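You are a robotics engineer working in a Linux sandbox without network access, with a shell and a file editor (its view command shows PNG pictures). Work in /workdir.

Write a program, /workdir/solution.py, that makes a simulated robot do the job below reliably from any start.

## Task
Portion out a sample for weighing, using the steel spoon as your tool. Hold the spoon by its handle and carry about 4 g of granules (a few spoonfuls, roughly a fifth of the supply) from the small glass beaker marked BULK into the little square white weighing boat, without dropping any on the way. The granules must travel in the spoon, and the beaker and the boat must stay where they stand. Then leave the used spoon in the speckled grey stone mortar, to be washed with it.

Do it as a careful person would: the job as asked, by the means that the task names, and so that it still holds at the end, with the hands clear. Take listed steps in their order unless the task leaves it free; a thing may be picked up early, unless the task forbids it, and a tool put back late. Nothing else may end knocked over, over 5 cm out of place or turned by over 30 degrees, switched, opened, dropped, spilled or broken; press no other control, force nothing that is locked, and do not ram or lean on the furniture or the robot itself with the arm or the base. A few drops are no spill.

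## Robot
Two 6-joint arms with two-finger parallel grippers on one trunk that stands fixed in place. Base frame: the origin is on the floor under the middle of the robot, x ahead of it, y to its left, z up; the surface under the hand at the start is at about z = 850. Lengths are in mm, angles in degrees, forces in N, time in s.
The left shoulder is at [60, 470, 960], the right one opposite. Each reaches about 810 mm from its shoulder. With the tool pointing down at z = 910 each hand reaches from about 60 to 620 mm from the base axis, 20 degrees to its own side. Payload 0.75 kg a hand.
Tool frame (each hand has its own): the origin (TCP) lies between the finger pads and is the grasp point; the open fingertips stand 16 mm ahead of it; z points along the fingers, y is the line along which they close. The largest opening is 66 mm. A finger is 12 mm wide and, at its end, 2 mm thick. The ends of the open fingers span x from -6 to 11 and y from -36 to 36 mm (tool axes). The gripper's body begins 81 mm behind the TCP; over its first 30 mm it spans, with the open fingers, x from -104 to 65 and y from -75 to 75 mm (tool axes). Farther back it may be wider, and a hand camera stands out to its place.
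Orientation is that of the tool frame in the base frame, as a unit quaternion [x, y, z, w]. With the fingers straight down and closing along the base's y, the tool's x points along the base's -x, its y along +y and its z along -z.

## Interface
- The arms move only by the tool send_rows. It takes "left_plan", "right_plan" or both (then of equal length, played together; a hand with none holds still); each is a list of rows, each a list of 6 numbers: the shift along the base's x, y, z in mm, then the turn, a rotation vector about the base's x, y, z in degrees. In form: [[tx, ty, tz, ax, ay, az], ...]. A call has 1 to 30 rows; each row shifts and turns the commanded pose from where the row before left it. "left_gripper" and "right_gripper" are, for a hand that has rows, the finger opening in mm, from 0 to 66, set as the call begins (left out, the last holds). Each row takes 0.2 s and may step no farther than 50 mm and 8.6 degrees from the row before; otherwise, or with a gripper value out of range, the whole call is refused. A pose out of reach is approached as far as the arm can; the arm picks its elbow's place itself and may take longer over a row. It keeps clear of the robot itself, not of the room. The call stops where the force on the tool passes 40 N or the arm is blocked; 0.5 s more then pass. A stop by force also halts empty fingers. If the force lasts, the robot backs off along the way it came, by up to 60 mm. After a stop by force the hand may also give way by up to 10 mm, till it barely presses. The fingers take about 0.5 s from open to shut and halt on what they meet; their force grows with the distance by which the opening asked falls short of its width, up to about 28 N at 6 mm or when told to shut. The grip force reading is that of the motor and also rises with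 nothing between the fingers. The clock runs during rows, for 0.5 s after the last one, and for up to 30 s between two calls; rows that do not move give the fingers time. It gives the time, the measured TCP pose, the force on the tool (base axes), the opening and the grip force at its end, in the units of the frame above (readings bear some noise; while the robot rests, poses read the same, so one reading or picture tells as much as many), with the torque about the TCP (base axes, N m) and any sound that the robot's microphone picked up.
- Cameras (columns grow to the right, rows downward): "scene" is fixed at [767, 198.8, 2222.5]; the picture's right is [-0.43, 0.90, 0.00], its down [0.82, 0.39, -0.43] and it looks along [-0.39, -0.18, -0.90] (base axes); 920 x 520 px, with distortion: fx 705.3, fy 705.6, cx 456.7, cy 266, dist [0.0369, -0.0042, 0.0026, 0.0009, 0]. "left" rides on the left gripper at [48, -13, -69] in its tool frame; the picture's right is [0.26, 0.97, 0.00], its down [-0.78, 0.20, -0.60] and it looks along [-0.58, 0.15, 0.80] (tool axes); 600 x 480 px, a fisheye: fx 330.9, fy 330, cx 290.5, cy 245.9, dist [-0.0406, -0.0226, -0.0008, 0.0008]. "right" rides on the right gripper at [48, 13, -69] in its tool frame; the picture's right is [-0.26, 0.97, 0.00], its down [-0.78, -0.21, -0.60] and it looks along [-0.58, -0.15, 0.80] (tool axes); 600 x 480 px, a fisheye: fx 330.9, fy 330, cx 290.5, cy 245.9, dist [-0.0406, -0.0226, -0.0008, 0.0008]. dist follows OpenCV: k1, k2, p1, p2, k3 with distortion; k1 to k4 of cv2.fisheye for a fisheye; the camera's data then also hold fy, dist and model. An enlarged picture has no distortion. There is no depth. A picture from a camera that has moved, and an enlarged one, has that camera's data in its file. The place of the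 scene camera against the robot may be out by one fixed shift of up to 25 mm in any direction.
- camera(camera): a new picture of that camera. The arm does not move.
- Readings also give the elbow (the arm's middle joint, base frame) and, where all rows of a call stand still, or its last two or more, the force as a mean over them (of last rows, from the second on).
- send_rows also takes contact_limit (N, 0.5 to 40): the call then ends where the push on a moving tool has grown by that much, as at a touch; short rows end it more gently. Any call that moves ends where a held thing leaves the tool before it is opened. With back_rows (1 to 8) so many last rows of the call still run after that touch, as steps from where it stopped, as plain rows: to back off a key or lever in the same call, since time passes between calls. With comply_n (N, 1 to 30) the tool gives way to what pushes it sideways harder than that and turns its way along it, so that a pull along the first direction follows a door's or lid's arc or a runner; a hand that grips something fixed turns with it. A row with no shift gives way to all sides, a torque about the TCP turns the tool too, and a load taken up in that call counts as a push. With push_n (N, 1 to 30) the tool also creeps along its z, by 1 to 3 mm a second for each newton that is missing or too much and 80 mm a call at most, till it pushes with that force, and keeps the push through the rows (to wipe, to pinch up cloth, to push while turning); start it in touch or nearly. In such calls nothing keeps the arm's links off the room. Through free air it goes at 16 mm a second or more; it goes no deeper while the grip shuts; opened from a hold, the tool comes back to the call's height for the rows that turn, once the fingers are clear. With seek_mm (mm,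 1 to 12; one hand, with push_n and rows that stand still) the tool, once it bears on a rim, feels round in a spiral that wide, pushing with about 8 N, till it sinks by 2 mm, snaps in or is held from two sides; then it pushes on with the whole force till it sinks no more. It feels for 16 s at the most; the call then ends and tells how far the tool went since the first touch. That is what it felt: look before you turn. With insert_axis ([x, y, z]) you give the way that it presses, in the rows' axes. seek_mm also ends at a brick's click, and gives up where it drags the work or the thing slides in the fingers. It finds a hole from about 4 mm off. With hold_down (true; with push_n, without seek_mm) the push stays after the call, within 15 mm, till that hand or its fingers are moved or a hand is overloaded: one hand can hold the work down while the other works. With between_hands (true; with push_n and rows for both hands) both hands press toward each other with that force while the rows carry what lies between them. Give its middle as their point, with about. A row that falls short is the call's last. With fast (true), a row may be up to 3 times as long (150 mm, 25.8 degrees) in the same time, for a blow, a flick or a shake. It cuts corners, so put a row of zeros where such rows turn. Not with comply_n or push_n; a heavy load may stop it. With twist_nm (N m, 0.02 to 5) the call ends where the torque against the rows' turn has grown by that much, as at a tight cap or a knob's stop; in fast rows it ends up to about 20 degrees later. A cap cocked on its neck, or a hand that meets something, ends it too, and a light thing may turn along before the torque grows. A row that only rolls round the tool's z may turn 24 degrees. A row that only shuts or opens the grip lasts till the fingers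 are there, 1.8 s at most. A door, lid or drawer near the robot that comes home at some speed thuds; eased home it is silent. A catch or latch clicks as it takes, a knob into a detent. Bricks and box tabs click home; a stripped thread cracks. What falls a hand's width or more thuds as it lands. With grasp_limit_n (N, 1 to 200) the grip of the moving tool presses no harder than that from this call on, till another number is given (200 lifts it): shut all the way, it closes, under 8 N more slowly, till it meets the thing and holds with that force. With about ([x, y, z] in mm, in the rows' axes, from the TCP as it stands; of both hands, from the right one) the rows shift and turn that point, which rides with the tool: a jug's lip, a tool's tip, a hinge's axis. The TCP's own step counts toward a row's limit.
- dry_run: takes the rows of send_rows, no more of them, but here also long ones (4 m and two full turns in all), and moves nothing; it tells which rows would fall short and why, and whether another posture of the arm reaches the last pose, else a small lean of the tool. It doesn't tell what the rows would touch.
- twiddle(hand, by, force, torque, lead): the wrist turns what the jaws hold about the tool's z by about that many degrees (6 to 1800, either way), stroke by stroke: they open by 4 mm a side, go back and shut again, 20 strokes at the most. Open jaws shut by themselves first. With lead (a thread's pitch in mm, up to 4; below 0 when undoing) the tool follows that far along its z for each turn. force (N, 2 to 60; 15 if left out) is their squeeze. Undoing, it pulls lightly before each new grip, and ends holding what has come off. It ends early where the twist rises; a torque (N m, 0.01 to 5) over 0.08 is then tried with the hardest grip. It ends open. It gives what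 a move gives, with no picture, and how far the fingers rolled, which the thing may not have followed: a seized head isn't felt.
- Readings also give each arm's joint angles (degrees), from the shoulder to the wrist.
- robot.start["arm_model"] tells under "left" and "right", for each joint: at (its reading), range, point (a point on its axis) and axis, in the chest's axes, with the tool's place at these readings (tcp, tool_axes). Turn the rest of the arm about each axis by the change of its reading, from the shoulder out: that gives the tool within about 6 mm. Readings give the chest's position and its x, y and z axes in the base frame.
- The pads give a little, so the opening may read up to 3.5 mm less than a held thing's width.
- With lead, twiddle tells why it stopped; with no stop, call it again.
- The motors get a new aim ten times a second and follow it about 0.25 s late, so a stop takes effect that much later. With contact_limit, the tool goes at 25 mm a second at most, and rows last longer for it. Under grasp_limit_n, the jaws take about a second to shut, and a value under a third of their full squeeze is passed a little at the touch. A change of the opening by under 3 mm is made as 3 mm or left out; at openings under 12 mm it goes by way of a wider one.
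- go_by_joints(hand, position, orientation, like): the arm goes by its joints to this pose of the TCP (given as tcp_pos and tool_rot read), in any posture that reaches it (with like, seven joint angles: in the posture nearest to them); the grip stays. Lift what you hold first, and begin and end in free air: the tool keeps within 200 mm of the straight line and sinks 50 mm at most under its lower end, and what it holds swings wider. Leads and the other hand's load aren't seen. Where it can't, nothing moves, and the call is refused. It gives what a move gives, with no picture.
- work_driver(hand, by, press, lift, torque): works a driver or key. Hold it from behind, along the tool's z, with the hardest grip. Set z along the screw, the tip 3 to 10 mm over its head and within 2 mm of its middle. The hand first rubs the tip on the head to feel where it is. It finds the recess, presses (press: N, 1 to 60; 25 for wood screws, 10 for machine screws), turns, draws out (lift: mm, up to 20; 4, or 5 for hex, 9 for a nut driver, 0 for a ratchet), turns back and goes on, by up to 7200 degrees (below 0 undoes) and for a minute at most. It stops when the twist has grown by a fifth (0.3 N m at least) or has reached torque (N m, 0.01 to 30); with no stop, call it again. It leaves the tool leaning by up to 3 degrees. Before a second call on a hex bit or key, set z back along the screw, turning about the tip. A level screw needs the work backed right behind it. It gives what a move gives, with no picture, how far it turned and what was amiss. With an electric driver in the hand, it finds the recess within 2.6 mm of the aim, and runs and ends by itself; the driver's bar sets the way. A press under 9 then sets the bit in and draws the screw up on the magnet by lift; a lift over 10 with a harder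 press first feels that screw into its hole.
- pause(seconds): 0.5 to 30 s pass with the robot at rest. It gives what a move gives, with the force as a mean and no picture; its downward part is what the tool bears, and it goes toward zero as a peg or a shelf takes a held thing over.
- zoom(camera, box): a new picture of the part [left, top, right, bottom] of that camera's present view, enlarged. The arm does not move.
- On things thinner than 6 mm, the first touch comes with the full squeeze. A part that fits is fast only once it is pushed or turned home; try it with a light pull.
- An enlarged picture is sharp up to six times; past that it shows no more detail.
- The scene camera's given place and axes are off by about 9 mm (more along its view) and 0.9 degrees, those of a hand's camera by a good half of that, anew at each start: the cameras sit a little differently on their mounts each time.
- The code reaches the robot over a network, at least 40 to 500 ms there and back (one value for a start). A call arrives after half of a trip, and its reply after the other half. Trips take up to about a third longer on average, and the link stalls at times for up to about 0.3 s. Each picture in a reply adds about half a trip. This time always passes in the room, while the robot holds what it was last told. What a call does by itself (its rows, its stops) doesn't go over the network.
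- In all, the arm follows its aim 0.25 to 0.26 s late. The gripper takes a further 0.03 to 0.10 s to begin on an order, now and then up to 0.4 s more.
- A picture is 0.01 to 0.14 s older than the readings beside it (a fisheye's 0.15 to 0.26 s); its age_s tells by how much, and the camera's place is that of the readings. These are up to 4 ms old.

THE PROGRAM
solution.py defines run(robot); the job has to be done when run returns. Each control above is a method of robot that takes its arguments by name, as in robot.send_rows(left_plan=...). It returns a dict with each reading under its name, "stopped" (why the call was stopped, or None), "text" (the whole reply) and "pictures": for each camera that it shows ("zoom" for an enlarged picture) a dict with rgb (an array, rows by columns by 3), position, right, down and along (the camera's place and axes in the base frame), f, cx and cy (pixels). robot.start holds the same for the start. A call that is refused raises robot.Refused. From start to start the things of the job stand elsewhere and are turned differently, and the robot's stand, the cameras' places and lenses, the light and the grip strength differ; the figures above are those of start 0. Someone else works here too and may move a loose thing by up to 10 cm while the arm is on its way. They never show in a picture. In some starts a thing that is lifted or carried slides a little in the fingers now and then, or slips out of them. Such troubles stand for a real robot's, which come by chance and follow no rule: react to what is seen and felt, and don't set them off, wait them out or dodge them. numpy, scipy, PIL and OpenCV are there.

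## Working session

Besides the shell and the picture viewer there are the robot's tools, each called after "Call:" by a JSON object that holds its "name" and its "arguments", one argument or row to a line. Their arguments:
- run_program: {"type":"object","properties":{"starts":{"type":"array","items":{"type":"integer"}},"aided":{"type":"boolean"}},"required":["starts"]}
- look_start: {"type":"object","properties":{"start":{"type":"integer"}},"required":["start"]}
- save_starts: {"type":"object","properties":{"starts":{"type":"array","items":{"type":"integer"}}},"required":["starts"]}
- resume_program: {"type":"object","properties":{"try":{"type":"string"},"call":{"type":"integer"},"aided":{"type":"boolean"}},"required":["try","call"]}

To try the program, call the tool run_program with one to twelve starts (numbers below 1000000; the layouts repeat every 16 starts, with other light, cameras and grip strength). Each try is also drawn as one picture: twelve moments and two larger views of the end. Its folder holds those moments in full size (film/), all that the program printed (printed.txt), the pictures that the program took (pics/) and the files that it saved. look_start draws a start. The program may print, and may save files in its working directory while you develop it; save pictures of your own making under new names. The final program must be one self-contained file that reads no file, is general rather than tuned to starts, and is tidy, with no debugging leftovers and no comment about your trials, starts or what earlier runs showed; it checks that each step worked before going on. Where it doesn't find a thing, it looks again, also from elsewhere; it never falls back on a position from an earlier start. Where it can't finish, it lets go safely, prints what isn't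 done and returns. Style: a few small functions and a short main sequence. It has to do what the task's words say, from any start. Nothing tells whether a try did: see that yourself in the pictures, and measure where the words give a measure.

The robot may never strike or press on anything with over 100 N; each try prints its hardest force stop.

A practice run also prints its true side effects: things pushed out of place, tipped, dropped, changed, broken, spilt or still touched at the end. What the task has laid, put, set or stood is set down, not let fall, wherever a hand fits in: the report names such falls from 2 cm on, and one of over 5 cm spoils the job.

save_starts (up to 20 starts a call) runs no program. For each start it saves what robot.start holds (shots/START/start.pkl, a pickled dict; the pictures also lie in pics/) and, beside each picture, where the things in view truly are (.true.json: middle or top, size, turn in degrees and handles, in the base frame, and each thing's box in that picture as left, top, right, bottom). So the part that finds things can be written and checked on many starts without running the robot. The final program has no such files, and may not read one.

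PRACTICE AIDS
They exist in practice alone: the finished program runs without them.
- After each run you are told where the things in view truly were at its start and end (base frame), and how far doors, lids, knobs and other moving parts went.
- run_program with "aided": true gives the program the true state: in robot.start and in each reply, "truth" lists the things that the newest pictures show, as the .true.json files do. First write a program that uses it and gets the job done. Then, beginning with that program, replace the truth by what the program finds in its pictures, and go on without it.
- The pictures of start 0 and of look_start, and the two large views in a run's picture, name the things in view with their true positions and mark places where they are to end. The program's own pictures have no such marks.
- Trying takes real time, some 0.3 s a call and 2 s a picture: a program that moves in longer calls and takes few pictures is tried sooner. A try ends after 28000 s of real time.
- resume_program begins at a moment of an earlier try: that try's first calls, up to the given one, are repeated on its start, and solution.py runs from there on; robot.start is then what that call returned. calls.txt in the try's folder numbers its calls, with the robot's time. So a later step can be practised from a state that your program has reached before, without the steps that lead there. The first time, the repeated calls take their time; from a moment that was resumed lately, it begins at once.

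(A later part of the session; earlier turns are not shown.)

```bash
cd /workdir && ls && wc -l src/* && grep mortar runs/072_start150/say.txt | head -30
```

```text
b0.py
b1.py
b2.py
b3.py
b4.py
b5.py
bench_pic.py
build.py
cal.pkl
cal2.pkl
dev.py
devdump.py
devend.py
devhead.py
devscoop.py
ed.py
exp1.py
exp10.py
exp11.py
exp12.py
exp13.py
exp14.py
exp2.py
exp3.py
exp4.py
exp5.py
exp6.py
exp7.py
exp8.py
exp9.py
go.sh
inj1.py
inj2.py
inj3.py
inj4.py
inj5.py
lib0.py
lib1.py
mk.py
mont.py
pics
rep.py
runs
shots
show.py
show2.py
solution.py
src
src_v1
src_v2
start0
t.py
t10.py
t11.py
t12.py
t13.py
t14.py
t15.py
t16.py
t17.py
t18.py
t19.py
t2.py
t20.py
t3.py
t4.py
t5.py
t6.py
t7.py
t8.py
t9.py
tips.py
tools.py
v
vis0.py
when.py
x.py
yl.py
   71 src/a_geom.py
  174 src/b_arm.py
  137 src/c_vision.py
  123 src/d_fit.py
  211 src/e_bench.py
  146 src/f_spoon.py
  136 src/g_portion.py
   55 src/h_heap.py
   83 src/i_mortar.py
   78 src/j_main.py
 1214 total
170 mortar [ 2.5 -1.5 -0.4] 0.34 None
176 mortar [7.5 7.4 2.5] 1.0 None
181 mortar [-0.4  0.   0.6] 1.0 None
181 mortar way 878 (130, 56, -45, 12) [83.5 25.5 14.6]
```

```bash
cd /workdir && cat src/a_geom.py src/b_arm.py src/c_vision.py
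```

```text
from itertools import product

import cv2
import numpy as np
from scipy.ndimage import gaussian_filter, gaussian_filter1d
from scipy.optimize import least_squares
from scipy.spatial import cKDTree
from scipy.spatial.transform import Rotation

TABLE = 850.0
UP = np.array([0.0, 0.0, 1.0])
BEAKER_HEIGHT, BEAKER_RIM = 72.5, 26.9
BOAT_HEIGHT, BOAT_HALF = 16.0, 30.4
MORTAR_HEIGHT, MORTAR_RADIUS = 90.0, 64.7

# The spoon in its own frame: origin at the tip, x from the handle to the tip, z up when it lies flat.
SPOON_X = np.array([-140, -138.7, -136.8, -133.8, -126, -116, -106, -96, -87, -77, -67, -57, -50, -47, -44.3,
                    -40.3, -35.4, -30.5, -24.6, -17.7, -12.8, -7.9, -3.9, -1, 0])
SPOON_HALF = np.array([0, 2.7, 4.1, 4.7, 4.6, 4.2, 3.8, 3.3, 2.9, 2.4, 2.1, 2.1, 2.5, 3.7, 7.2,
                       10.5, 12.8, 14, 14.4, 13.7, 12.3, 9.8, 6.9, 3, 0])
SPOON_EDGE = np.array([-7.1, -7.2, -7.3, -7.5, -8, -7.4, -5.5, -3.7, -2.1, -0.3, 1.5, 3, 2.9, 2.2, 1.3,
                       0.5, 0, 0, 0, 0, 0, 0, 0, 0, 0])
SPOON_DEPTH = 9.3


class Trouble(Exception):
    """A step did not work."""


def turn(vector):
    return Rotation.from_rotvec(vector, degrees=True).as_matrix()


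def turn_of(matrix):
    return Rotation.from_matrix(matrix).as_rotvec(degrees=True)


def rx(a):
    c, s = np.cos(np.radians(a)), np.sin(np.radians(a))
    return np.array([[1, 0, 0], [0, c, -s], [0, s, c]])


def ry(a):
    c, s = np.cos(np.radians(a)), np.sin(np.radians(a))
    return np.array([[c, 0, s], [0, 1, 0], [-s, 0, c]])


def rz(a):
    c, s = np.cos(np.radians(a)), np.sin(np.radians(a))
    return np.array([[c, -s, 0], [s, c, 0], [0, 0, 1]])


def pose(position, axes=np.eye(3)):
    matrix = np.eye(4)
    matrix[:3, :3], matrix[:3, 3] = axes, position
    return matrix


def apply(frame, points):
    return np.asarray(points, float) @ frame[:3, :3].T + frame[:3, 3]


def nudge(step):
    return pose(step[:3], turn(step[3:]))


def azimuth(vector):
    return np.degrees(np.arctan2(vector[1], vector[0]))


inv, norm = np.linalg.inv, np.linalg.norm


SHOULDER = np.array([60.0, -470.0, 960.0])
UPPER_ARM, FOREARM, HAND = np.array([59.55, 0, 300]), 300.0, 199.7
JOINT_LOW, JOINT_HIGH = np.array([-60, -60, 28, -165, 12, -168]), np.array([120, 66, 160, 165, 121, 168])
EASY_ELBOW = 42    # with the elbow straighter than this, the joints' friction may read as a force that stops the arm
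SAG = np.array([0, 0.16, 0.12, 0.5, 0.3, 0])               # degrees a joint gives for each N m of gravity
FRICTION = np.array([0.15, 0.5, 0.42, 0.2, 0.25, 0.15])    # degrees a joint trails its command
DRAG = np.array([0, 0.08, 0, 0, 0, 0])                     # and so many more for each N m


def forward(q):
    upper = rz(q[0]) @ ry(q[1])
    fore = upper @ ry(q[2])
    axes = fore @ rz(q[3]) @ ry(q[4]) @ rz(q[5])
    return pose(SHOULDER + upper @ UPPER_ARM + fore[:, 2] * FOREARM + axes[:, 2] * HAND, axes)


def inverse(tool, least_elbow=0):
    """The right arm's joint angles for a tool pose; stretched toward it where it is out of reach."""
    wrist = tool[:3, 3] - tool[:3, 2] * HAND - SHOULDER
    upper, crook = norm(UPPER_ARM), np.degrees(np.arctan2(UPPER_ARM[0], UPPER_ARM[2]))
    bend = np.arccos(np.clip((wrist @ wrist - upper**2 - FOREARM**2) / (2 * upper * FOREARM), -1, 1))
    bend = max(bend, np.radians(least_elbow - crook))
    lean = np.arctan2(norm(wrist[:2]), wrist[2]) - np.arctan2(FOREARM * np.sin(bend), upper + FOREARM * np.cos(bend))
    m = (rz(azimuth(wrist)) @ ry(np.degrees(lean + bend))).T @ tool[:3, :3]
    return np.array([azimuth(wrist), np.degrees(lean) - crook, np.degrees(bend) + crook, azimuth(m[:, 2]),
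                     np.degrees(np.arccos(np.clip(m[2, 2], -1, 1))), azimuth([-m[2, 0], m[2, 1]])])


def gravity_torque(q):
    upper = rz(q[0]) @ ry(q[1])
    fore = upper @ ry(q[2])
    roll = fore @ rz(q[3])
    hand = 72 * (roll @ ry(q[4]))[:, 2]
    lower = hand + 1.35 * FOREARM * fore[:, 2]
    levers = [hand, lower + 2.2 * upper @ UPPER_ARM, lower, hand, hand, hand]
    axes = [UP, upper[:, 1], upper[:, 1], fore[:, 2], roll[:, 1], UP]
    return 9.81e-3 * np.einsum('ij,ij->i', np.cross(UP, levers), axes)


def pointing(heading, pitch):
    """Tool axes with the fingers pitch degrees below level and the camera's side toward heading."""
    return rz(heading) @ ry(pitch + 90) @ rz(180)


def between(start, end, mm, degrees):
    """Even steps from one pose to another, the first left out."""
    shift, twist = end[:3, 3] - start[:3, 3], turn_of(end[:3, :3] @ start[:3, :3].T)
    count = int(max(norm(shift) / mm, norm(twist) / degrees)) + 1
    return [pose(start[:3, 3] + shift * k, turn(twist * k) @ start[:3, :3]) for k in np.arange(1, count + 1) / count]


def by_joints(start, end, degrees=5):
    return list(np.linspace(start, end, int(np.abs(end - start).max() / degrees) + 2)[1:])


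class Arm:
    """The right arm, with its joints' zero errors, sag and friction made up for."""

    def __init__(self, robot):
        self.robot, self.zero, self.heading = robot, np.zeros(6), np.zeros(6)
        self.trim, self.friction, self.hold, self.stopped = np.zeros(6), FRICTION.copy(), None, None
        self.read(robot.start)
        self.command, self.goal = self.reading, self.q
        self.camera = View(robot.start['pictures']['right'])
        self.given_mount = self.mount = inv(self.reading) @ self.camera.given

    def read(self, reply):
        self.reading = pose(reply['right_tcp_pos'], Rotation.from_quat(reply['right_tool_rot']).as_matrix())
        self.opening, self.angles = reply['right_opening'], list(reply['right_joint angles'])
        self.force = np.array(reply['right_ft_force'])  # DEV

    @property
    def q(self):
        return inverse(self.reading) + self.zero

    @property
    def tool(self):
        return forward(self.q)

    def reset(self, hand, tool, **posture):
        """Sends a hand to a known commanded pose."""
        position, orientation = tool[:3, 3].tolist(), Rotation.from_matrix(tool[:3, :3]).as_quat().tolist()
        try:
            self.read(self.robot.go_by_joints(hand=hand, position=position, orientation=orientation, **posture))
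        except self.robot.Refused as refusal:
            raise Trouble(str(refusal))
        if hand == 'right':
            self.command, self.goal = tool, self.q

    def stay(self):
        """Makes the present pose the goal, after a move that ended elsewhere."""
        self.heading = np.zeros(6)
        self.command, self.goal = self.aim_for(self.q), self.q
        self.reset('right', self.command, like=self.angles)

    def aim_for(self, q):
        load = gravity_torque(q)
        return forward(q - self.zero - SAG * load + self.trim + (self.friction + DRAG * np.abs(load)) * self.heading)

    def send(self, path, rest, grip):
        """Sends the rows for a list of joint angles, and notes why they were stopped if they were."""
        rows, here = [], self.q
        for q in path:
            moving = np.abs(q - here) > 0.06
            self.heading, here = np.where(moving, np.sign(q - here), self.heading), np.where(moving, q, here)
            for step in between(self.command, self.aim_for(q), 49, 8.5):
                rows.append([*(step - self.command)[:3, 3], *turn_of(step[:3, :3] @ self.command[:3, :3].T)])
                self.command = step
        rows = np.array(rows + [[0] * 6] * rest, float).tolist()
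        fingers, self.goal = {} if grip is None else {'right_gripper': grip}, path[-1]
        for first in range(0, len(rows), 30):
            reply = self.robot.send_rows(right_plan=rows[first:first + 30], **fingers)
            self.read(reply)
            self.stopped = reply['stopped']
            if self.stopped:
                say('STOP', self.q, self.stopped)  # DEV
                self.stay()
                say('stay', self.q)  # DEV
                return

    def play(self, path, rest=0, grip=None, touching=False):
        """Moves through a list of joint angles. Returns how far the tool rests from the last of them."""
        self.send(path, rest, grip)
        for degrees in (2, 1):
            if self.stopped and not touching and self.q[2] < EASY_ELBOW:
                left = [self.q] + path[norm(np.array(path) - self.q, axis=1).argmin():]
                self.send([q for ends in zip(left, left[1:]) for q in by_joints(*ends, degrees)], rest, grip)
        if self.stopped and not touching:
            raise Trouble(self.stopped)
        miss = self.tool[:3, 3] - forward(path[-1])[:3, 3]
        if LOG is not None: LOG.append(dict(q=self.q, goal=self.goal, c=inverse(self.command) + self.zero, h=self.heading, touching=touching, miss=miss, f=self.force))  # DEV
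        if norm(miss) > 20 and not self.stopped:
            self.stay()
            raise Trouble('the arm fell short of its goal')
        if not touching:
            error = np.clip(self.q - self.goal, -1, 1)
            self.trim -= 0.3 * error
            self.friction = np.clip(self.friction - 0.2 * error * self.heading, 0, 2 * FRICTION)
        return miss

    def line(self, tools, mm=20, degrees=6, **options):
        """Moves the tool in straight lines through the poses."""
        steps = [forward(self.goal)]
        for tool in tools:
            steps += between(steps[-1], tool, mm, degrees)
        return self.play([inverse(step) for step in steps[1:]], **options)

    def settle(self, tool, within=1.0):
        """Moves straight to a pose and corrects till the tool rests there."""
        for _ in range(4):
            if norm(self.line([tool])) < within:
                break

    def grip(self, opening, rows=3):
        """Sets the fingers with the arm at rest and bearing on nothing."""
        for _ in range(3):
            self.heading = np.zeros(6)
            self.play([self.q], rest=rows, grip=opening, touching=True)
            if not self.stopped:
                break

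    def look(self, at=None, half=None):
        """A picture from the hand's camera: the whole of it, or enlarged on what lies within half of a point."""
        if at is None:
            view = View(self.robot.camera(camera='right')['pictures']['right'])
        else:
            self.camera.frame = self.tool @ self.mount
            view = enlarged(self.robot, 'right', self.camera, at, half)
        view.angles, view.opening = inverse(view.given @ inv(self.given_mount)), self.opening
        view.tool = forward(view.angles + self.zero)
        view.frame = view.tool @ self.mount
        return view


class View:
    """A picture together with the pose of its camera."""

    def __init__(self, picture):
        self.lens, self.rgb, self.tool = picture, picture['rgb'], None
        self.grey = self.rgb.astype(np.float32).mean(2)
        self.given = pose(picture['position'], np.column_stack([picture[k] for k in ('right', 'down', 'along')]))
        self.frame = self.given.copy()

    def project(self, points):
        x, y, z = np.moveaxis((np.asarray(points, float) - self.frame[:3, 3]) @ self.frame[:3, :3], -1, 0)
        model, k = self.lens.get('model'), self.lens.get('dist')
        if model == 'fisheye':
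            r = np.hypot(x, y) + 1e-9
            t = np.arctan2(r, z)
            scale = t * (1 + k[0] * t**2 + k[1] * t**4 + k[2] * t**6 + k[3] * t**8) / r
            a, b = x * scale, y * scale
        else:
            a, b = x / np.maximum(z, 1), y / np.maximum(z, 1)
            if k is not None and len(k) == 5:
                r = a * a + b * b
                scale = 1 + k[0] * r + k[1] * r**2 + k[4] * r**3
                a, b = (a * scale + 2 * k[2] * a * b + k[3] * (r + 2 * a * a),
                        b * scale + 2 * k[3] * a * b + k[2] * (r + 2 * b * b))
        f = self.lens['f']
        return np.stack([f * a + self.lens['cx'], self.lens.get('fy', f) * b + self.lens['cy']], -1)

    def sees(self, points):
        """Which points lie in the picture and not behind a finger."""
        pixels = self.project(points)
        seen = ((pixels >= 4) & (pixels < np.array(self.grey.shape[::-1]) - 4)).all(-1)
        if self.tool is not None:
            eye, ends = (apply(inv(self.tool), p) for p in (self.frame[:3, 3], points))
            for x in (-6, 9):
                part = (x - eye[0]) / (ends[:, 0] - eye[0] + 1e-9)
                crossing = eye + part[:, None] * (ends - eye)
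                seen &= ~((part > 0) & (part < 0.9) & (crossing[:, 2] < 18 - max(x, 0))
                          & (np.abs(crossing[:, 1]) > self.opening / 2 + 2))
        return seen

    def sample(self, pixels, image=None):
        u, v = np.moveaxis(pixels.astype(np.float32), -1, 0)
        return cv2.remap(self.grey if image is None else image, u, v, cv2.INTER_LINEAR,
                         borderMode=cv2.BORDER_REPLICATE)

    def from_above(self, centre, half, step, image=None):
        """The picture laid on the level plane through centre, and the point under each of its pixels."""
        half = np.broadcast_to(half, 2)
        x, y = np.meshgrid(np.arange(-half[0], half[0], step), np.arange(-half[1], half[1], step))
        points = np.stack([x, y, 0 * x], -1) + centre
        image = self.grey if image is None else image
        blur = 0.4 * step * self.lens['f'] / norm(centre - self.frame[:3, 3])
        if blur > 0.6:
            image = cv2.GaussianBlur(image, (0, 0), blur)
        return self.sample(self.project(points), image), points


def stencil(half, step):
    ticks = np.arange(-round(half / step), round(half / step) + 1) * step
    return np.meshgrid(ticks, ticks)


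def disc(size):
    return cv2.getStructuringElement(cv2.MORPH_ELLIPSE, (size, size))


def best_match(image, points, templates, method=cv2.TM_CCOEFF_NORMED):
    """The score, the place and the key of the template that fits best."""
    found = []
    for key, template in templates.items():
        _, score, _, (u, v) = cv2.minMaxLoc(cv2.matchTemplate(image, template.astype(np.float32), method))
        found.append((score, points[v + len(template) // 2, u + len(template) // 2], key))
    return max(found, key=lambda match: match[0])


def slope_of(image):
    return np.hypot(cv2.Sobel(image, cv2.CV_32F, 1, 0), cv2.Sobel(image, cv2.CV_32F, 0, 1)) / 4


def contrast(image, size):
    """How much each pixel stands out from the ground round it; the borders of wide things don't count."""
    ground = cv2.medianBlur(np.clip(image, 0, 255).astype(np.uint8), size).astype(np.float32)
    borders = cv2.dilate(slope_of(ground), disc(5))
    return np.clip((np.abs(image - ground) + slope_of(image) - 1.5 * borders) / (ground + 15), 0, 0.6)


def spot_beaker(view, centre, half):
    image, points = view.from_above(np.r_[centre[:2], TABLE + BEAKER_HEIGHT], np.add(half, 36), 0.8)
    image = cv2.GaussianBlur(image, (0, 0), 0.8)
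    ridges = cv2.morphologyEx(image, cv2.MORPH_TOPHAT, disc(9))
    radius, rings = np.hypot(*stencil(35, 0.8)), {}
    for size in (0.9, 0.95, 1, 1.05, 1.1):
        off = np.abs(radius - BEAKER_RIM * size)
        ring, flanks = np.exp(-0.5 * (off / 1.2)**2), np.exp(-0.5 * (off - 4)**2)
        rings[size] = ring / ring.sum() - flanks / flanks.sum()
    score, place, size = best_match(np.minimum(ridges / (image + 10), 0.35), points, rings, cv2.TM_CCORR)
    return score / 0.04, pose(place), size


def spot_boat(view, centre, half):
    image, points = view.from_above(np.r_[centre[:2], TABLE + BOAT_HEIGHT], np.add(half, 46), 1.5)
    x, y = stencil(45, 1.5)
    squares = {}
    for yaw in range(0, 90, 6):
        (c, s), _ = rz(yaw)[:2, :2].T
        squares[yaw] = np.clip(BOAT_HALF - np.maximum(np.abs(x * c + y * s), np.abs(y * c - x * s)), -1, 1)
    score, place, yaw = best_match(image, points, squares)
    return score / 0.7, pose(place, rz(yaw)), 1


def spot_mortar(view, centre, half):
    image, points = view.from_above(np.r_[centre[:2], TABLE + MORTAR_HEIGHT], np.add(half, 80), 2)
    speckle = cv2.GaussianBlur(contrast(image, 15), (0, 0), 1.2)
    shape = np.clip(MORTAR_RADIUS - np.hypot(*stencil(78, 2)), -2, 2)
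    score, place, _ = best_match(speckle, points, {0: shape - shape.mean()}, cv2.TM_CCORR)
    return score / np.abs(shape).sum() / 0.05, pose(place), 1


def spot_spoon(view, centre, half):
    image, points = view.from_above(np.r_[centre[:2], TABLE + 7], np.add(half, 82), 1.5)
    x, y = stencil(80, 1.5)
    shapes = {}
    for yaw in range(0, 360, 4):
        (c, s), _ = rz(yaw)[:2, :2].T
        along, across = x * c + y * s - 70, np.abs(y * c - x * s)
        off = np.hypot(np.maximum(np.abs(along + 70) - 70, 0),
                       np.maximum(across - np.interp(along, SPOON_X, SPOON_HALF), 0))
        shape = np.zeros_like(x)
        for part in (along < -92, (along >= -92) & (along < -46), along >= -46):
            body, ground = part & (off < 0.7), part & (off > 3) & (off < 10)
            shape += body / body.sum() - 1.5 * ground / ground.sum()
        shapes[yaw] = shape / 3
    seen = view.sees(points.reshape(-1, 3)).reshape(image.shape)
    score, place, yaw = best_match(contrast(image, 25) * seen, points, shapes, cv2.TM_CCORR)
    return score / 0.15, pose(place + rz(yaw) @ [70, 0, SPOON_DEPTH - 7], rz(yaw)), 1
```

```bash
cd /workdir && cat src/d_fit.py src/e_bench.py
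```

```text
def enlarged(robot, camera, view, at, half):
    """An enlarged picture of what lies within half of a point."""
    size = np.array(view.grey.shape[::-1])
    reach = min(view.lens['f'] * half / norm(at - view.frame[:3, 3]), size.min() / 2)
    centre = np.clip(view.project(at), reach, size - reach)
    box = np.r_[centre - reach, centre + reach].round().astype(int).tolist()
    return View(robot.zoom(camera=camera, box=box)['pictures']['zoom'])


def loop_outline(x, y, z, spacing):
    """Points along a closed line that runs anticlockwise, and its direction at each."""
    corners = np.column_stack(np.broadcast_arrays(x, y, z))
    corners = np.vstack([corners, corners[:1]])
    length = np.r_[0, np.cumsum(norm(np.diff(corners, axis=0), axis=1))]
    marks = np.arange(0, length[-1], spacing)
    here, back, ahead = (np.column_stack([np.interp((marks + d) % length[-1], length, c) for c in corners.T])
                         for d in (0, -1, 1))
    return here, (ahead - back) / 2


ROUND = np.radians(np.arange(0, 360, 2))
CORNERS = np.radians([a + b for a in (0, 90, 180, 270) for b in np.linspace(1, 89, 8)])
OUTLINES = {
    'beaker': loop_outline(BEAKER_RIM * np.cos(ROUND), BEAKER_RIM * np.sin(ROUND), 0, 2),
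    'boat': loop_outline(*(7 * f(CORNERS) + (BOAT_HALF - 7) * np.sign(f(CORNERS)) for f in (np.cos, np.sin)), 0, 3),
    'mortar': loop_outline(MORTAR_RADIUS * np.cos(ROUND), MORTAR_RADIUS * np.sin(ROUND), 1, 3),
    'spoon': loop_outline(np.r_[SPOON_X, SPOON_X[-2:0:-1]], np.r_[-SPOON_HALF, SPOON_HALF[-2:0:-1]],
                          np.r_[SPOON_EDGE, SPOON_EDGE[-2:0:-1]], 1.5)}


def edge_strength(name, lines):
    """How well each place along lines that run outward across the thing's outline suits that outline."""
    if name == 'beaker':
        lines = gaussian_filter1d(lines, 5, axis=1)
        flanks = np.roll(lines, 24, 1), np.roll(lines, -24, 1)
        return (lines - 0.5 * np.maximum(*flanks) - 0.25 * np.add(*flanks)) / 25
    if name == 'boat':
        return -gaussian_filter1d(lines, 4, axis=1, order=1) / 4
    slope = np.abs(gaussian_filter1d(lines, 2, axis=1, order=1))
    slope /= slope + 0.8
    beyond = np.mean([np.roll(slope, -k, 1) for k in range(8, 28, 2)], 0)
    return (slope - 1.5 * beyond) * 3


def find_edges(view, name, frame, reach):
    """For each point of the outline: the edge pixel near it, the way across (mm a pixel) and a weight."""
    points, directions = OUTLINES[name]
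    placed = apply(frame, points)
    pixels, seen = view.project(placed), view.sees(placed)
    if name == 'mortar':
        seen &= ((placed - frame[:3, 3]) * (view.frame[:3, 3] - placed))[:, :2].sum(1) < 0
    along = view.project(apply(frame, points + 0.2 * directions)) - pixels
    across = np.c_[-along[:, 1], along[:, 0]] / (norm(along, axis=1)[:, None] + 1e-9)
    if (view.frame[:3, 3] - frame[:3, 3]) @ frame[:3, 2] < 0:
        across = -across
    scale = view.lens['f'] / norm(placed - view.frame[:3, 3], axis=1)[:, None]
    offsets = np.arange(-reach - 3, reach + 3.05, 0.1)
    lines = view.sample(pixels[:, None] + (across * scale)[:, None] * offsets[:, None])
    strength, offsets = edge_strength(name, lines)[:, 30:-30], offsets[30:-30]
    best = np.argmax(strength * np.exp(-0.5 * (offsets / reach)**2), 1)
    weight = np.clip(strength[np.arange(len(best)), best], 0, 1)
    return pixels + across * scale * offsets[best, None], across / scale, weight, seen


def fit_outline(view, name, guess, spread, reaches, pivot=(0, 0, 0)):
    """The pose near guess (spread: mm and degrees about pivot, in its own axes) at which the outline meets the
    picture's edges, and the share of the outline in view that does."""
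    points, step, spread = OUTLINES[name][0], np.zeros(6), np.array(spread, float)

    def moved(step):
        return guess @ pose(pivot) @ nudge(step) @ inv(pose(pivot))

    def gaps(step):
        return ((view.project(apply(moved(step), points)) - edges) * across).sum(1)

    for reach in reaches:
        edges, across, weight, seen = find_edges(view, name, moved(step), reach)
        step = least_squares(lambda s: np.r_[np.arcsinh(gaps(s) * 5 / reach) * weight * seen / 2, s / spread],
                             step, loss='soft_l1', x_scale=spread, max_nfev=12).x
    good = (np.abs(gaps(step)) < 0.2 + 0.3 * reaches[-1]) & (weight > 0.4) & seen
    return moved(step), good.sum() / max(seen.sum(), len(seen) / 2)


def share_of(fit):
    return fit[1]


SPOTTERS = {'beaker': spot_beaker, 'boat': spot_boat, 'mortar': spot_mortar, 'spoon': spot_spoon}


def sight(view, name, near, half):
    """Where a thing lies from the camera, by its outline alone; None where it isn't seen."""
    score, frame, size = SPOTTERS[name](view, near, half)
    frame[:3, 3] = view.frame[:3, 3] + (frame[:3, 3] - view.frame[:3, 3]) / size
    frame, share = fit_outline(view, name, frame, [10, 10, 20, 4, 4, 10], (6, 4, 2, 1))
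    return (inv(view.frame) @ frame)[:3, 3] if score > 1 and share > 0.75 else None


def adjust(given_mount, sightings, places):
    """The joints' zero errors, the camera's mount and the things' places that fit all sightings together."""
    names = list(places)
    spread = np.r_[0.4, 0.6, 4, 4, 4, 4, 4, 4, 0.4, 0.4, 0.4, 3, [60] * 2 * len(names), [0.004] * len(names)]

    def unpack(x):
        shifts = x[12:12 + 2 * len(names)].reshape(-1, 2)
        return (np.r_[0, x[:5]], given_mount @ nudge(x[5:11]),
                {name: places[name] + np.r_[shift, x[11]] for name, shift in zip(names, shifts)})

    def errors(x):
        zero, mount, found = unpack(x)
        out = []
        for angles, name, seen in sightings:
            size = 1 + x[names.index(name) - len(names)]
            off = apply(inv(forward(angles + zero) @ mount), found[name]) - seen * size
            out.append(off - 0.75 * seen * (off @ seen) / (seen @ seen))
        return np.array(out)

    x = np.zeros(len(spread))
    for loss in ('linear', 'cauchy'):
        x = least_squares(lambda x: np.r_[errors(x).ravel() / 0.8, x / spread / 2.5], x, loss=loss, x_scale=spread).x
    return (*unpack(x), norm(errors(x), axis=1))


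WORK_CENTRE, WORK_HALF = np.array([400.0, -80.0, TABLE]), (200, 470)
PARKED, LEFT_PARKED = pose([250, -560, 1130], pointing(155, 90)), pose([300, 560, 1130], pointing(200, 90))
BETWEEN_FINGERS, BESIDE_SPOON = [(-0.33, -0.1, 0.94)], [(-0.2, 0.22, 0.95), (-0.2, -0.42, 0.88)]
HAND_POINTS = np.array([[x, y * w, z] for z in (-81, -111, -150) for y in (-1, -0.5, 0, 0.5, 1)
                        for x, w in ((-104, 45), (-75, 50), (-45, 60), (-15, 75), (15, 75), (40, 55), (65, 35))]
                       + [[x, 13 + y, -62] for x in (35, 65) for y in (-18, 18)], float)
FINGER_POINTS = np.array([[x, y * np.interp(-z, (-14, 0, 20, 60), (5, 8, 15, 40)), z] for z in range(14, -65, -6)
                          for x in np.interp(-z, (-14, -6, 60), (0.3, 1, 2.6)) * np.array([-6, 9])
                          for y in (-1, -0.5, 0, 0.5, 1)])
SPOON_POINTS = np.vstack([OUTLINES['spoon'][0][::4], [[-5, 0, -4.8], [-12, 0, -7.6], [-23, 0, -9.3], [-34, 0, -7.2]],
                          [[x, y, -5.5] for x in (-14, -23, -32) for y in (-8, 8)]])


class Bench:
    """Where the things of the job stand, and how high the bench is built up everywhere else."""

    def __init__(self, robot):
        self.robot, self.at, self.z, self.shift = robot, {}, TABLE, np.zeros(3)
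        self.clutter = self.empty_mortar = None

    def overhead(self, at=None, half=None):
        """A picture from the scene camera: the whole of it, or enlarged on what lies within half of a point."""
        if at is None:
            view = View(self.robot.camera(camera='scene')['pictures']['scene'])
        else:
            view = enlarged(self.robot, 'scene', View(self.robot.start['pictures']['scene']), at - self.shift, half)
        view.frame[:3, 3] += self.shift
        return view

    def note_clutter(self, view):
        """Takes everything bright or coloured that isn't part of the job for a tall thing."""
        view.frame = pose(self.shift) @ view.given
        image, points = view.from_above(np.array([460.0, -100.0, TABLE]), (300, 640), 4, view.rgb)
        grey = image.mean(2)
        marked = (grey > 2.5 * np.median(grey[60:-60, 30:-30])) | (np.ptp(image, axis=2) > 40)
        for name, radius in (('boat', 60), ('beaker', 55), ('mortar', 105)):
            marked &= norm(points[..., :2] - self.at[name][:2, 3], axis=2) > radius
        marked = cv2.morphologyEx(marked.astype(np.uint8), cv2.MORPH_OPEN, np.ones((5, 5), np.uint8))
        _, blobs = cv2.connectedComponents(marked)
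        marked[np.isin(blobs, blobs[:, :12])] = 0
        self.clutter = cKDTree(points[::3, ::3][marked[::3, ::3] > 0][:, :2])

    def height(self, points, margin=12, but=()):
        """The height of what stands within margin of each point."""
        x = points[:, 0]
        height = np.where((x < 185) | (x > 640), 50.0, 0)
        if self.clutter is not None:
            height[np.isfinite(self.clutter.query(points[:, :2], distance_upper_bound=margin + 12)[0])] = 92
        for name, radius, top in (('boat', 41, BOAT_HEIGHT), ('beaker', 29, BEAKER_HEIGHT),
                                  ('mortar', MORTAR_RADIUS, MORTAR_HEIGHT)):
            if name not in but and name in self.at:
                near = norm(points[:, :2] - self.at[name][:2, 3], axis=1) < radius + margin
                height = np.maximum(height, near * top)
        return self.z + height

    def room(self, tools, points, **options):
        """The least gap between points of the tool and what stands below them."""
        placed = np.vstack([apply(tool, points) for tool in tools])
        return (placed[:, 2] - self.height(placed, **options)).min()


def slack(tools):
    """How many degrees the joints stay inside their ranges along a run of poses."""
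    q = np.array([inverse(tool) for tool in tools])
    if len(q) > 1 and np.abs(np.diff(q, axis=0)).max() > 90:
        return -90
    return min((q - JOINT_LOW).min(), (JOINT_HIGH - q).min())


def carried(arm):
    """Points of the hand and of what it holds."""
    return np.vstack([HAND_POINTS, FINGER_POINTS] + ([] if arm.hold is None else [apply(arm.hold, SPOON_POINTS)]))


def raised(tool, by):
    return pose(UP * by) @ tool


def rising(tool, by, mm=25):
    """Joint angles that raise the tool, and draw it in where the arm would stretch too far."""
    return [inverse(step, EASY_ELBOW) for step in between(tool, raised(tool, max(by, 0)), mm, 5)]


def travel(arm, bench, tool, **options):
    """Goes to a pose by the lowest arch that keeps the hand and its load off everything."""
    points, start = carried(arm), forward(arm.goal)

    def lifted(end, level):
        return rising(end, bench.z + level - apply(end, points)[:, 2].min())

    for level in (0, 50, 85, 110, 140, 180, 220):
        up, down = lifted(start, level), lifted(tool, level)[::-1] + [inverse(tool)]
        over = by_joints(up[-1], down[0])
        ends = min(bench.room([start], points), bench.room([tool], points))
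        if bench.room([forward(q) for q in over], points, margin=20) >= min(15, ends + 10 * (level > 0)):
            break
    return arm.play(up + over + down[1:], **options)


def viewpoints(bench, arm, target, distance, rays=BETWEEN_FINGERS, pitches=(50, 75, 100, 125)):
    """Free tool poses from which the hand's camera has a point along one of some rays in the tool's axes."""
    found, points = [], carried(arm)
    for ray, pitch, heading in product(rays, pitches, range(0, 360, 15)):
        axes = pointing(heading, pitch)
        tool = pose(target - axes @ (arm.mount[:3, 3] + distance * np.array(ray) / norm(ray)), axes)
        if slack([tool]) > 0 and bench.room([tool], points, margin=30) > 25:
            found.append(tool)
    if not found:
        raise Trouble('found no place to look from')
    easy = [tool for tool in found if inverse(tool)[2] > EASY_ELBOW]
    return easy if len(easy) >= len(found) / 3 else found


def nearest(arm, tools):
    return sorted(tools, key=lambda tool: norm(inverse(tool) - arm.goal))


def without_swing(arm, tools):
    """The poses that the wrist reaches without rolling far round, which would tip the spoon; all if there are none."""
    return [tool for tool in tools if abs(inverse(tool)[5] - arm.goal[5]) < 120] or tools


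def approach(arm, bench, point, distance):
    """Goes to the nearest place with a view of a point from above; False where there is none."""
    rays, grip = (BETWEEN_FINGERS, 66) if arm.hold is None else (BESIDE_SPOON, None)
    try:
        tools = viewpoints(bench, arm, point, distance, rays, (40, 55, 70, 90))
    except Trouble:
        return False
    travel(arm, bench, nearest(arm, tools)[0], rest=2, grip=grip)
    return True


def spot_anywhere(arm, bench, name):
    """Yields likely places of a thing: from overhead, then from the hand's camera at several places."""
    travel(arm, bench, PARKED)
    score, frame, _ = SPOTTERS[name](bench.overhead(), WORK_CENTRE, WORK_HALF)
    if score > 1:
        yield frame
    for y in (-350, -130, 90):
        place = np.array([400.0, y, bench.z])
        if approach(arm, bench, place, 330):
            score, frame, _ = SPOTTERS[name](arm.look(), place, 220)
            if score > 1:
                yield frame


def measure_place(arm, bench, name, guess=None):
    """Measures where a thing stands. Returns the picture of it; None where it isn't at its place."""
    guess = bench.at[name] if guess is None else guess
    half, rise, reaches = (85, 1, (14, 9, 5, 3)) if name == 'mortar' else (42, 0.2, (8, 5, 3, 1.5, 1))
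    view = arm.look(guess[:3, 3], half)
    frame, share = fit_outline(view, name, guess, [6, 6, rise, 0.1, 0.1, 5], reaches)
    say(name, (frame - bench.at[name])[:3, 3], round(share, 2), thing(name) and thing(name)['centre'])  # DEV
    keep(name, view, frame)  # DEV
    if share < 0.55:
        return None
    bench.at[name] = pose(frame[:3, 3], rz(azimuth(frame[:3, 0])))
    return view


def locate(arm, bench, name, tool):
    """Measures a thing's place from a pose. One that has been moved is searched for, and the step starts anew."""
    travel(arm, bench, tool, rest=2)
    view = measure_place(arm, bench, name)
    if view is not None:
        return view
    for guess in spot_anywhere(arm, bench, name):
        if approach(arm, bench, guess[:3, 3], 230):
            guess = SPOTTERS[name](arm.look(), guess[:3, 3], 30)[1]
            guess[2, 3] += bench.z - TABLE
            if measure_place(arm, bench, name, guess) is not None:
                raise Trouble(f'the {name} was not at its place')
    raise Trouble(f'the {name} was not found')


def survey(arm, bench):
    """Finds the beaker, the boat and the mortar, and calibrates the arm and its camera on the first two."""
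    arm.reset('left', LEFT_PARKED)
    arm.reset('right', PARKED)
    overhead = bench.overhead()
    for name in ('beaker', 'boat', 'mortar'):
        score, frame, _ = SPOTTERS[name](overhead, WORK_CENTRE, WORK_HALF)
        frame = frame if score > 1 else next(spot_anywhere(arm, bench, name), None)
        if frame is None:
            raise Trouble(f'the {name} was not found')
        bench.at[name] = frame
    rough = {name: bench.at[name][:3, 3].copy() for name in ('beaker', 'boat')}
    sightings, places, distance = [], rough, max(230, 1.3 * norm(rough['beaker'] - rough['boat']))
    for part in np.linspace(0, 1, 9):
        tools = viewpoints(bench, arm, np.mean(list(places.values()), 0), distance)
        travel(arm, bench, sorted(tools, key=lambda tool: inverse(tool)[5])[round(part * (len(tools) - 1))], rest=2)
        view = arm.look()
        for name in places:
            seen = sight(view, name, places[name], 60 if sightings else 90)
            sightings += [] if seen is None else [(view.angles, name, seen)]
        if sightings:
            zero, arm.mount, places, errors = adjust(arm.given_mount, sightings, rough)
            arm.zero, arm.goal = zero, arm.goal + zero - arm.zero
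    say('calibration', len(sightings), arm.zero, (arm.mount - arm.given_mount)[:3, 3], *places.values(), errors.max().round(1))  # DEV
    if len(sightings) < 11 or np.percentile(errors, 85) > 1.5:
        raise Trouble('could not calibrate the hand on the beaker and the boat')
    bench.z = places['boat'][2] - BOAT_HEIGHT
    bench.shift = np.mean([places[name] - rough[name] for name in places], 0)
    bench.at['mortar'][:3, 3] += bench.shift
    for name in places:
        bench.at[name][:3, 3] = places[name]
    bench.note_clutter(overhead)
    bench.empty_mortar = bench.overhead(bench.at['mortar'][:3, 3], 80)
```

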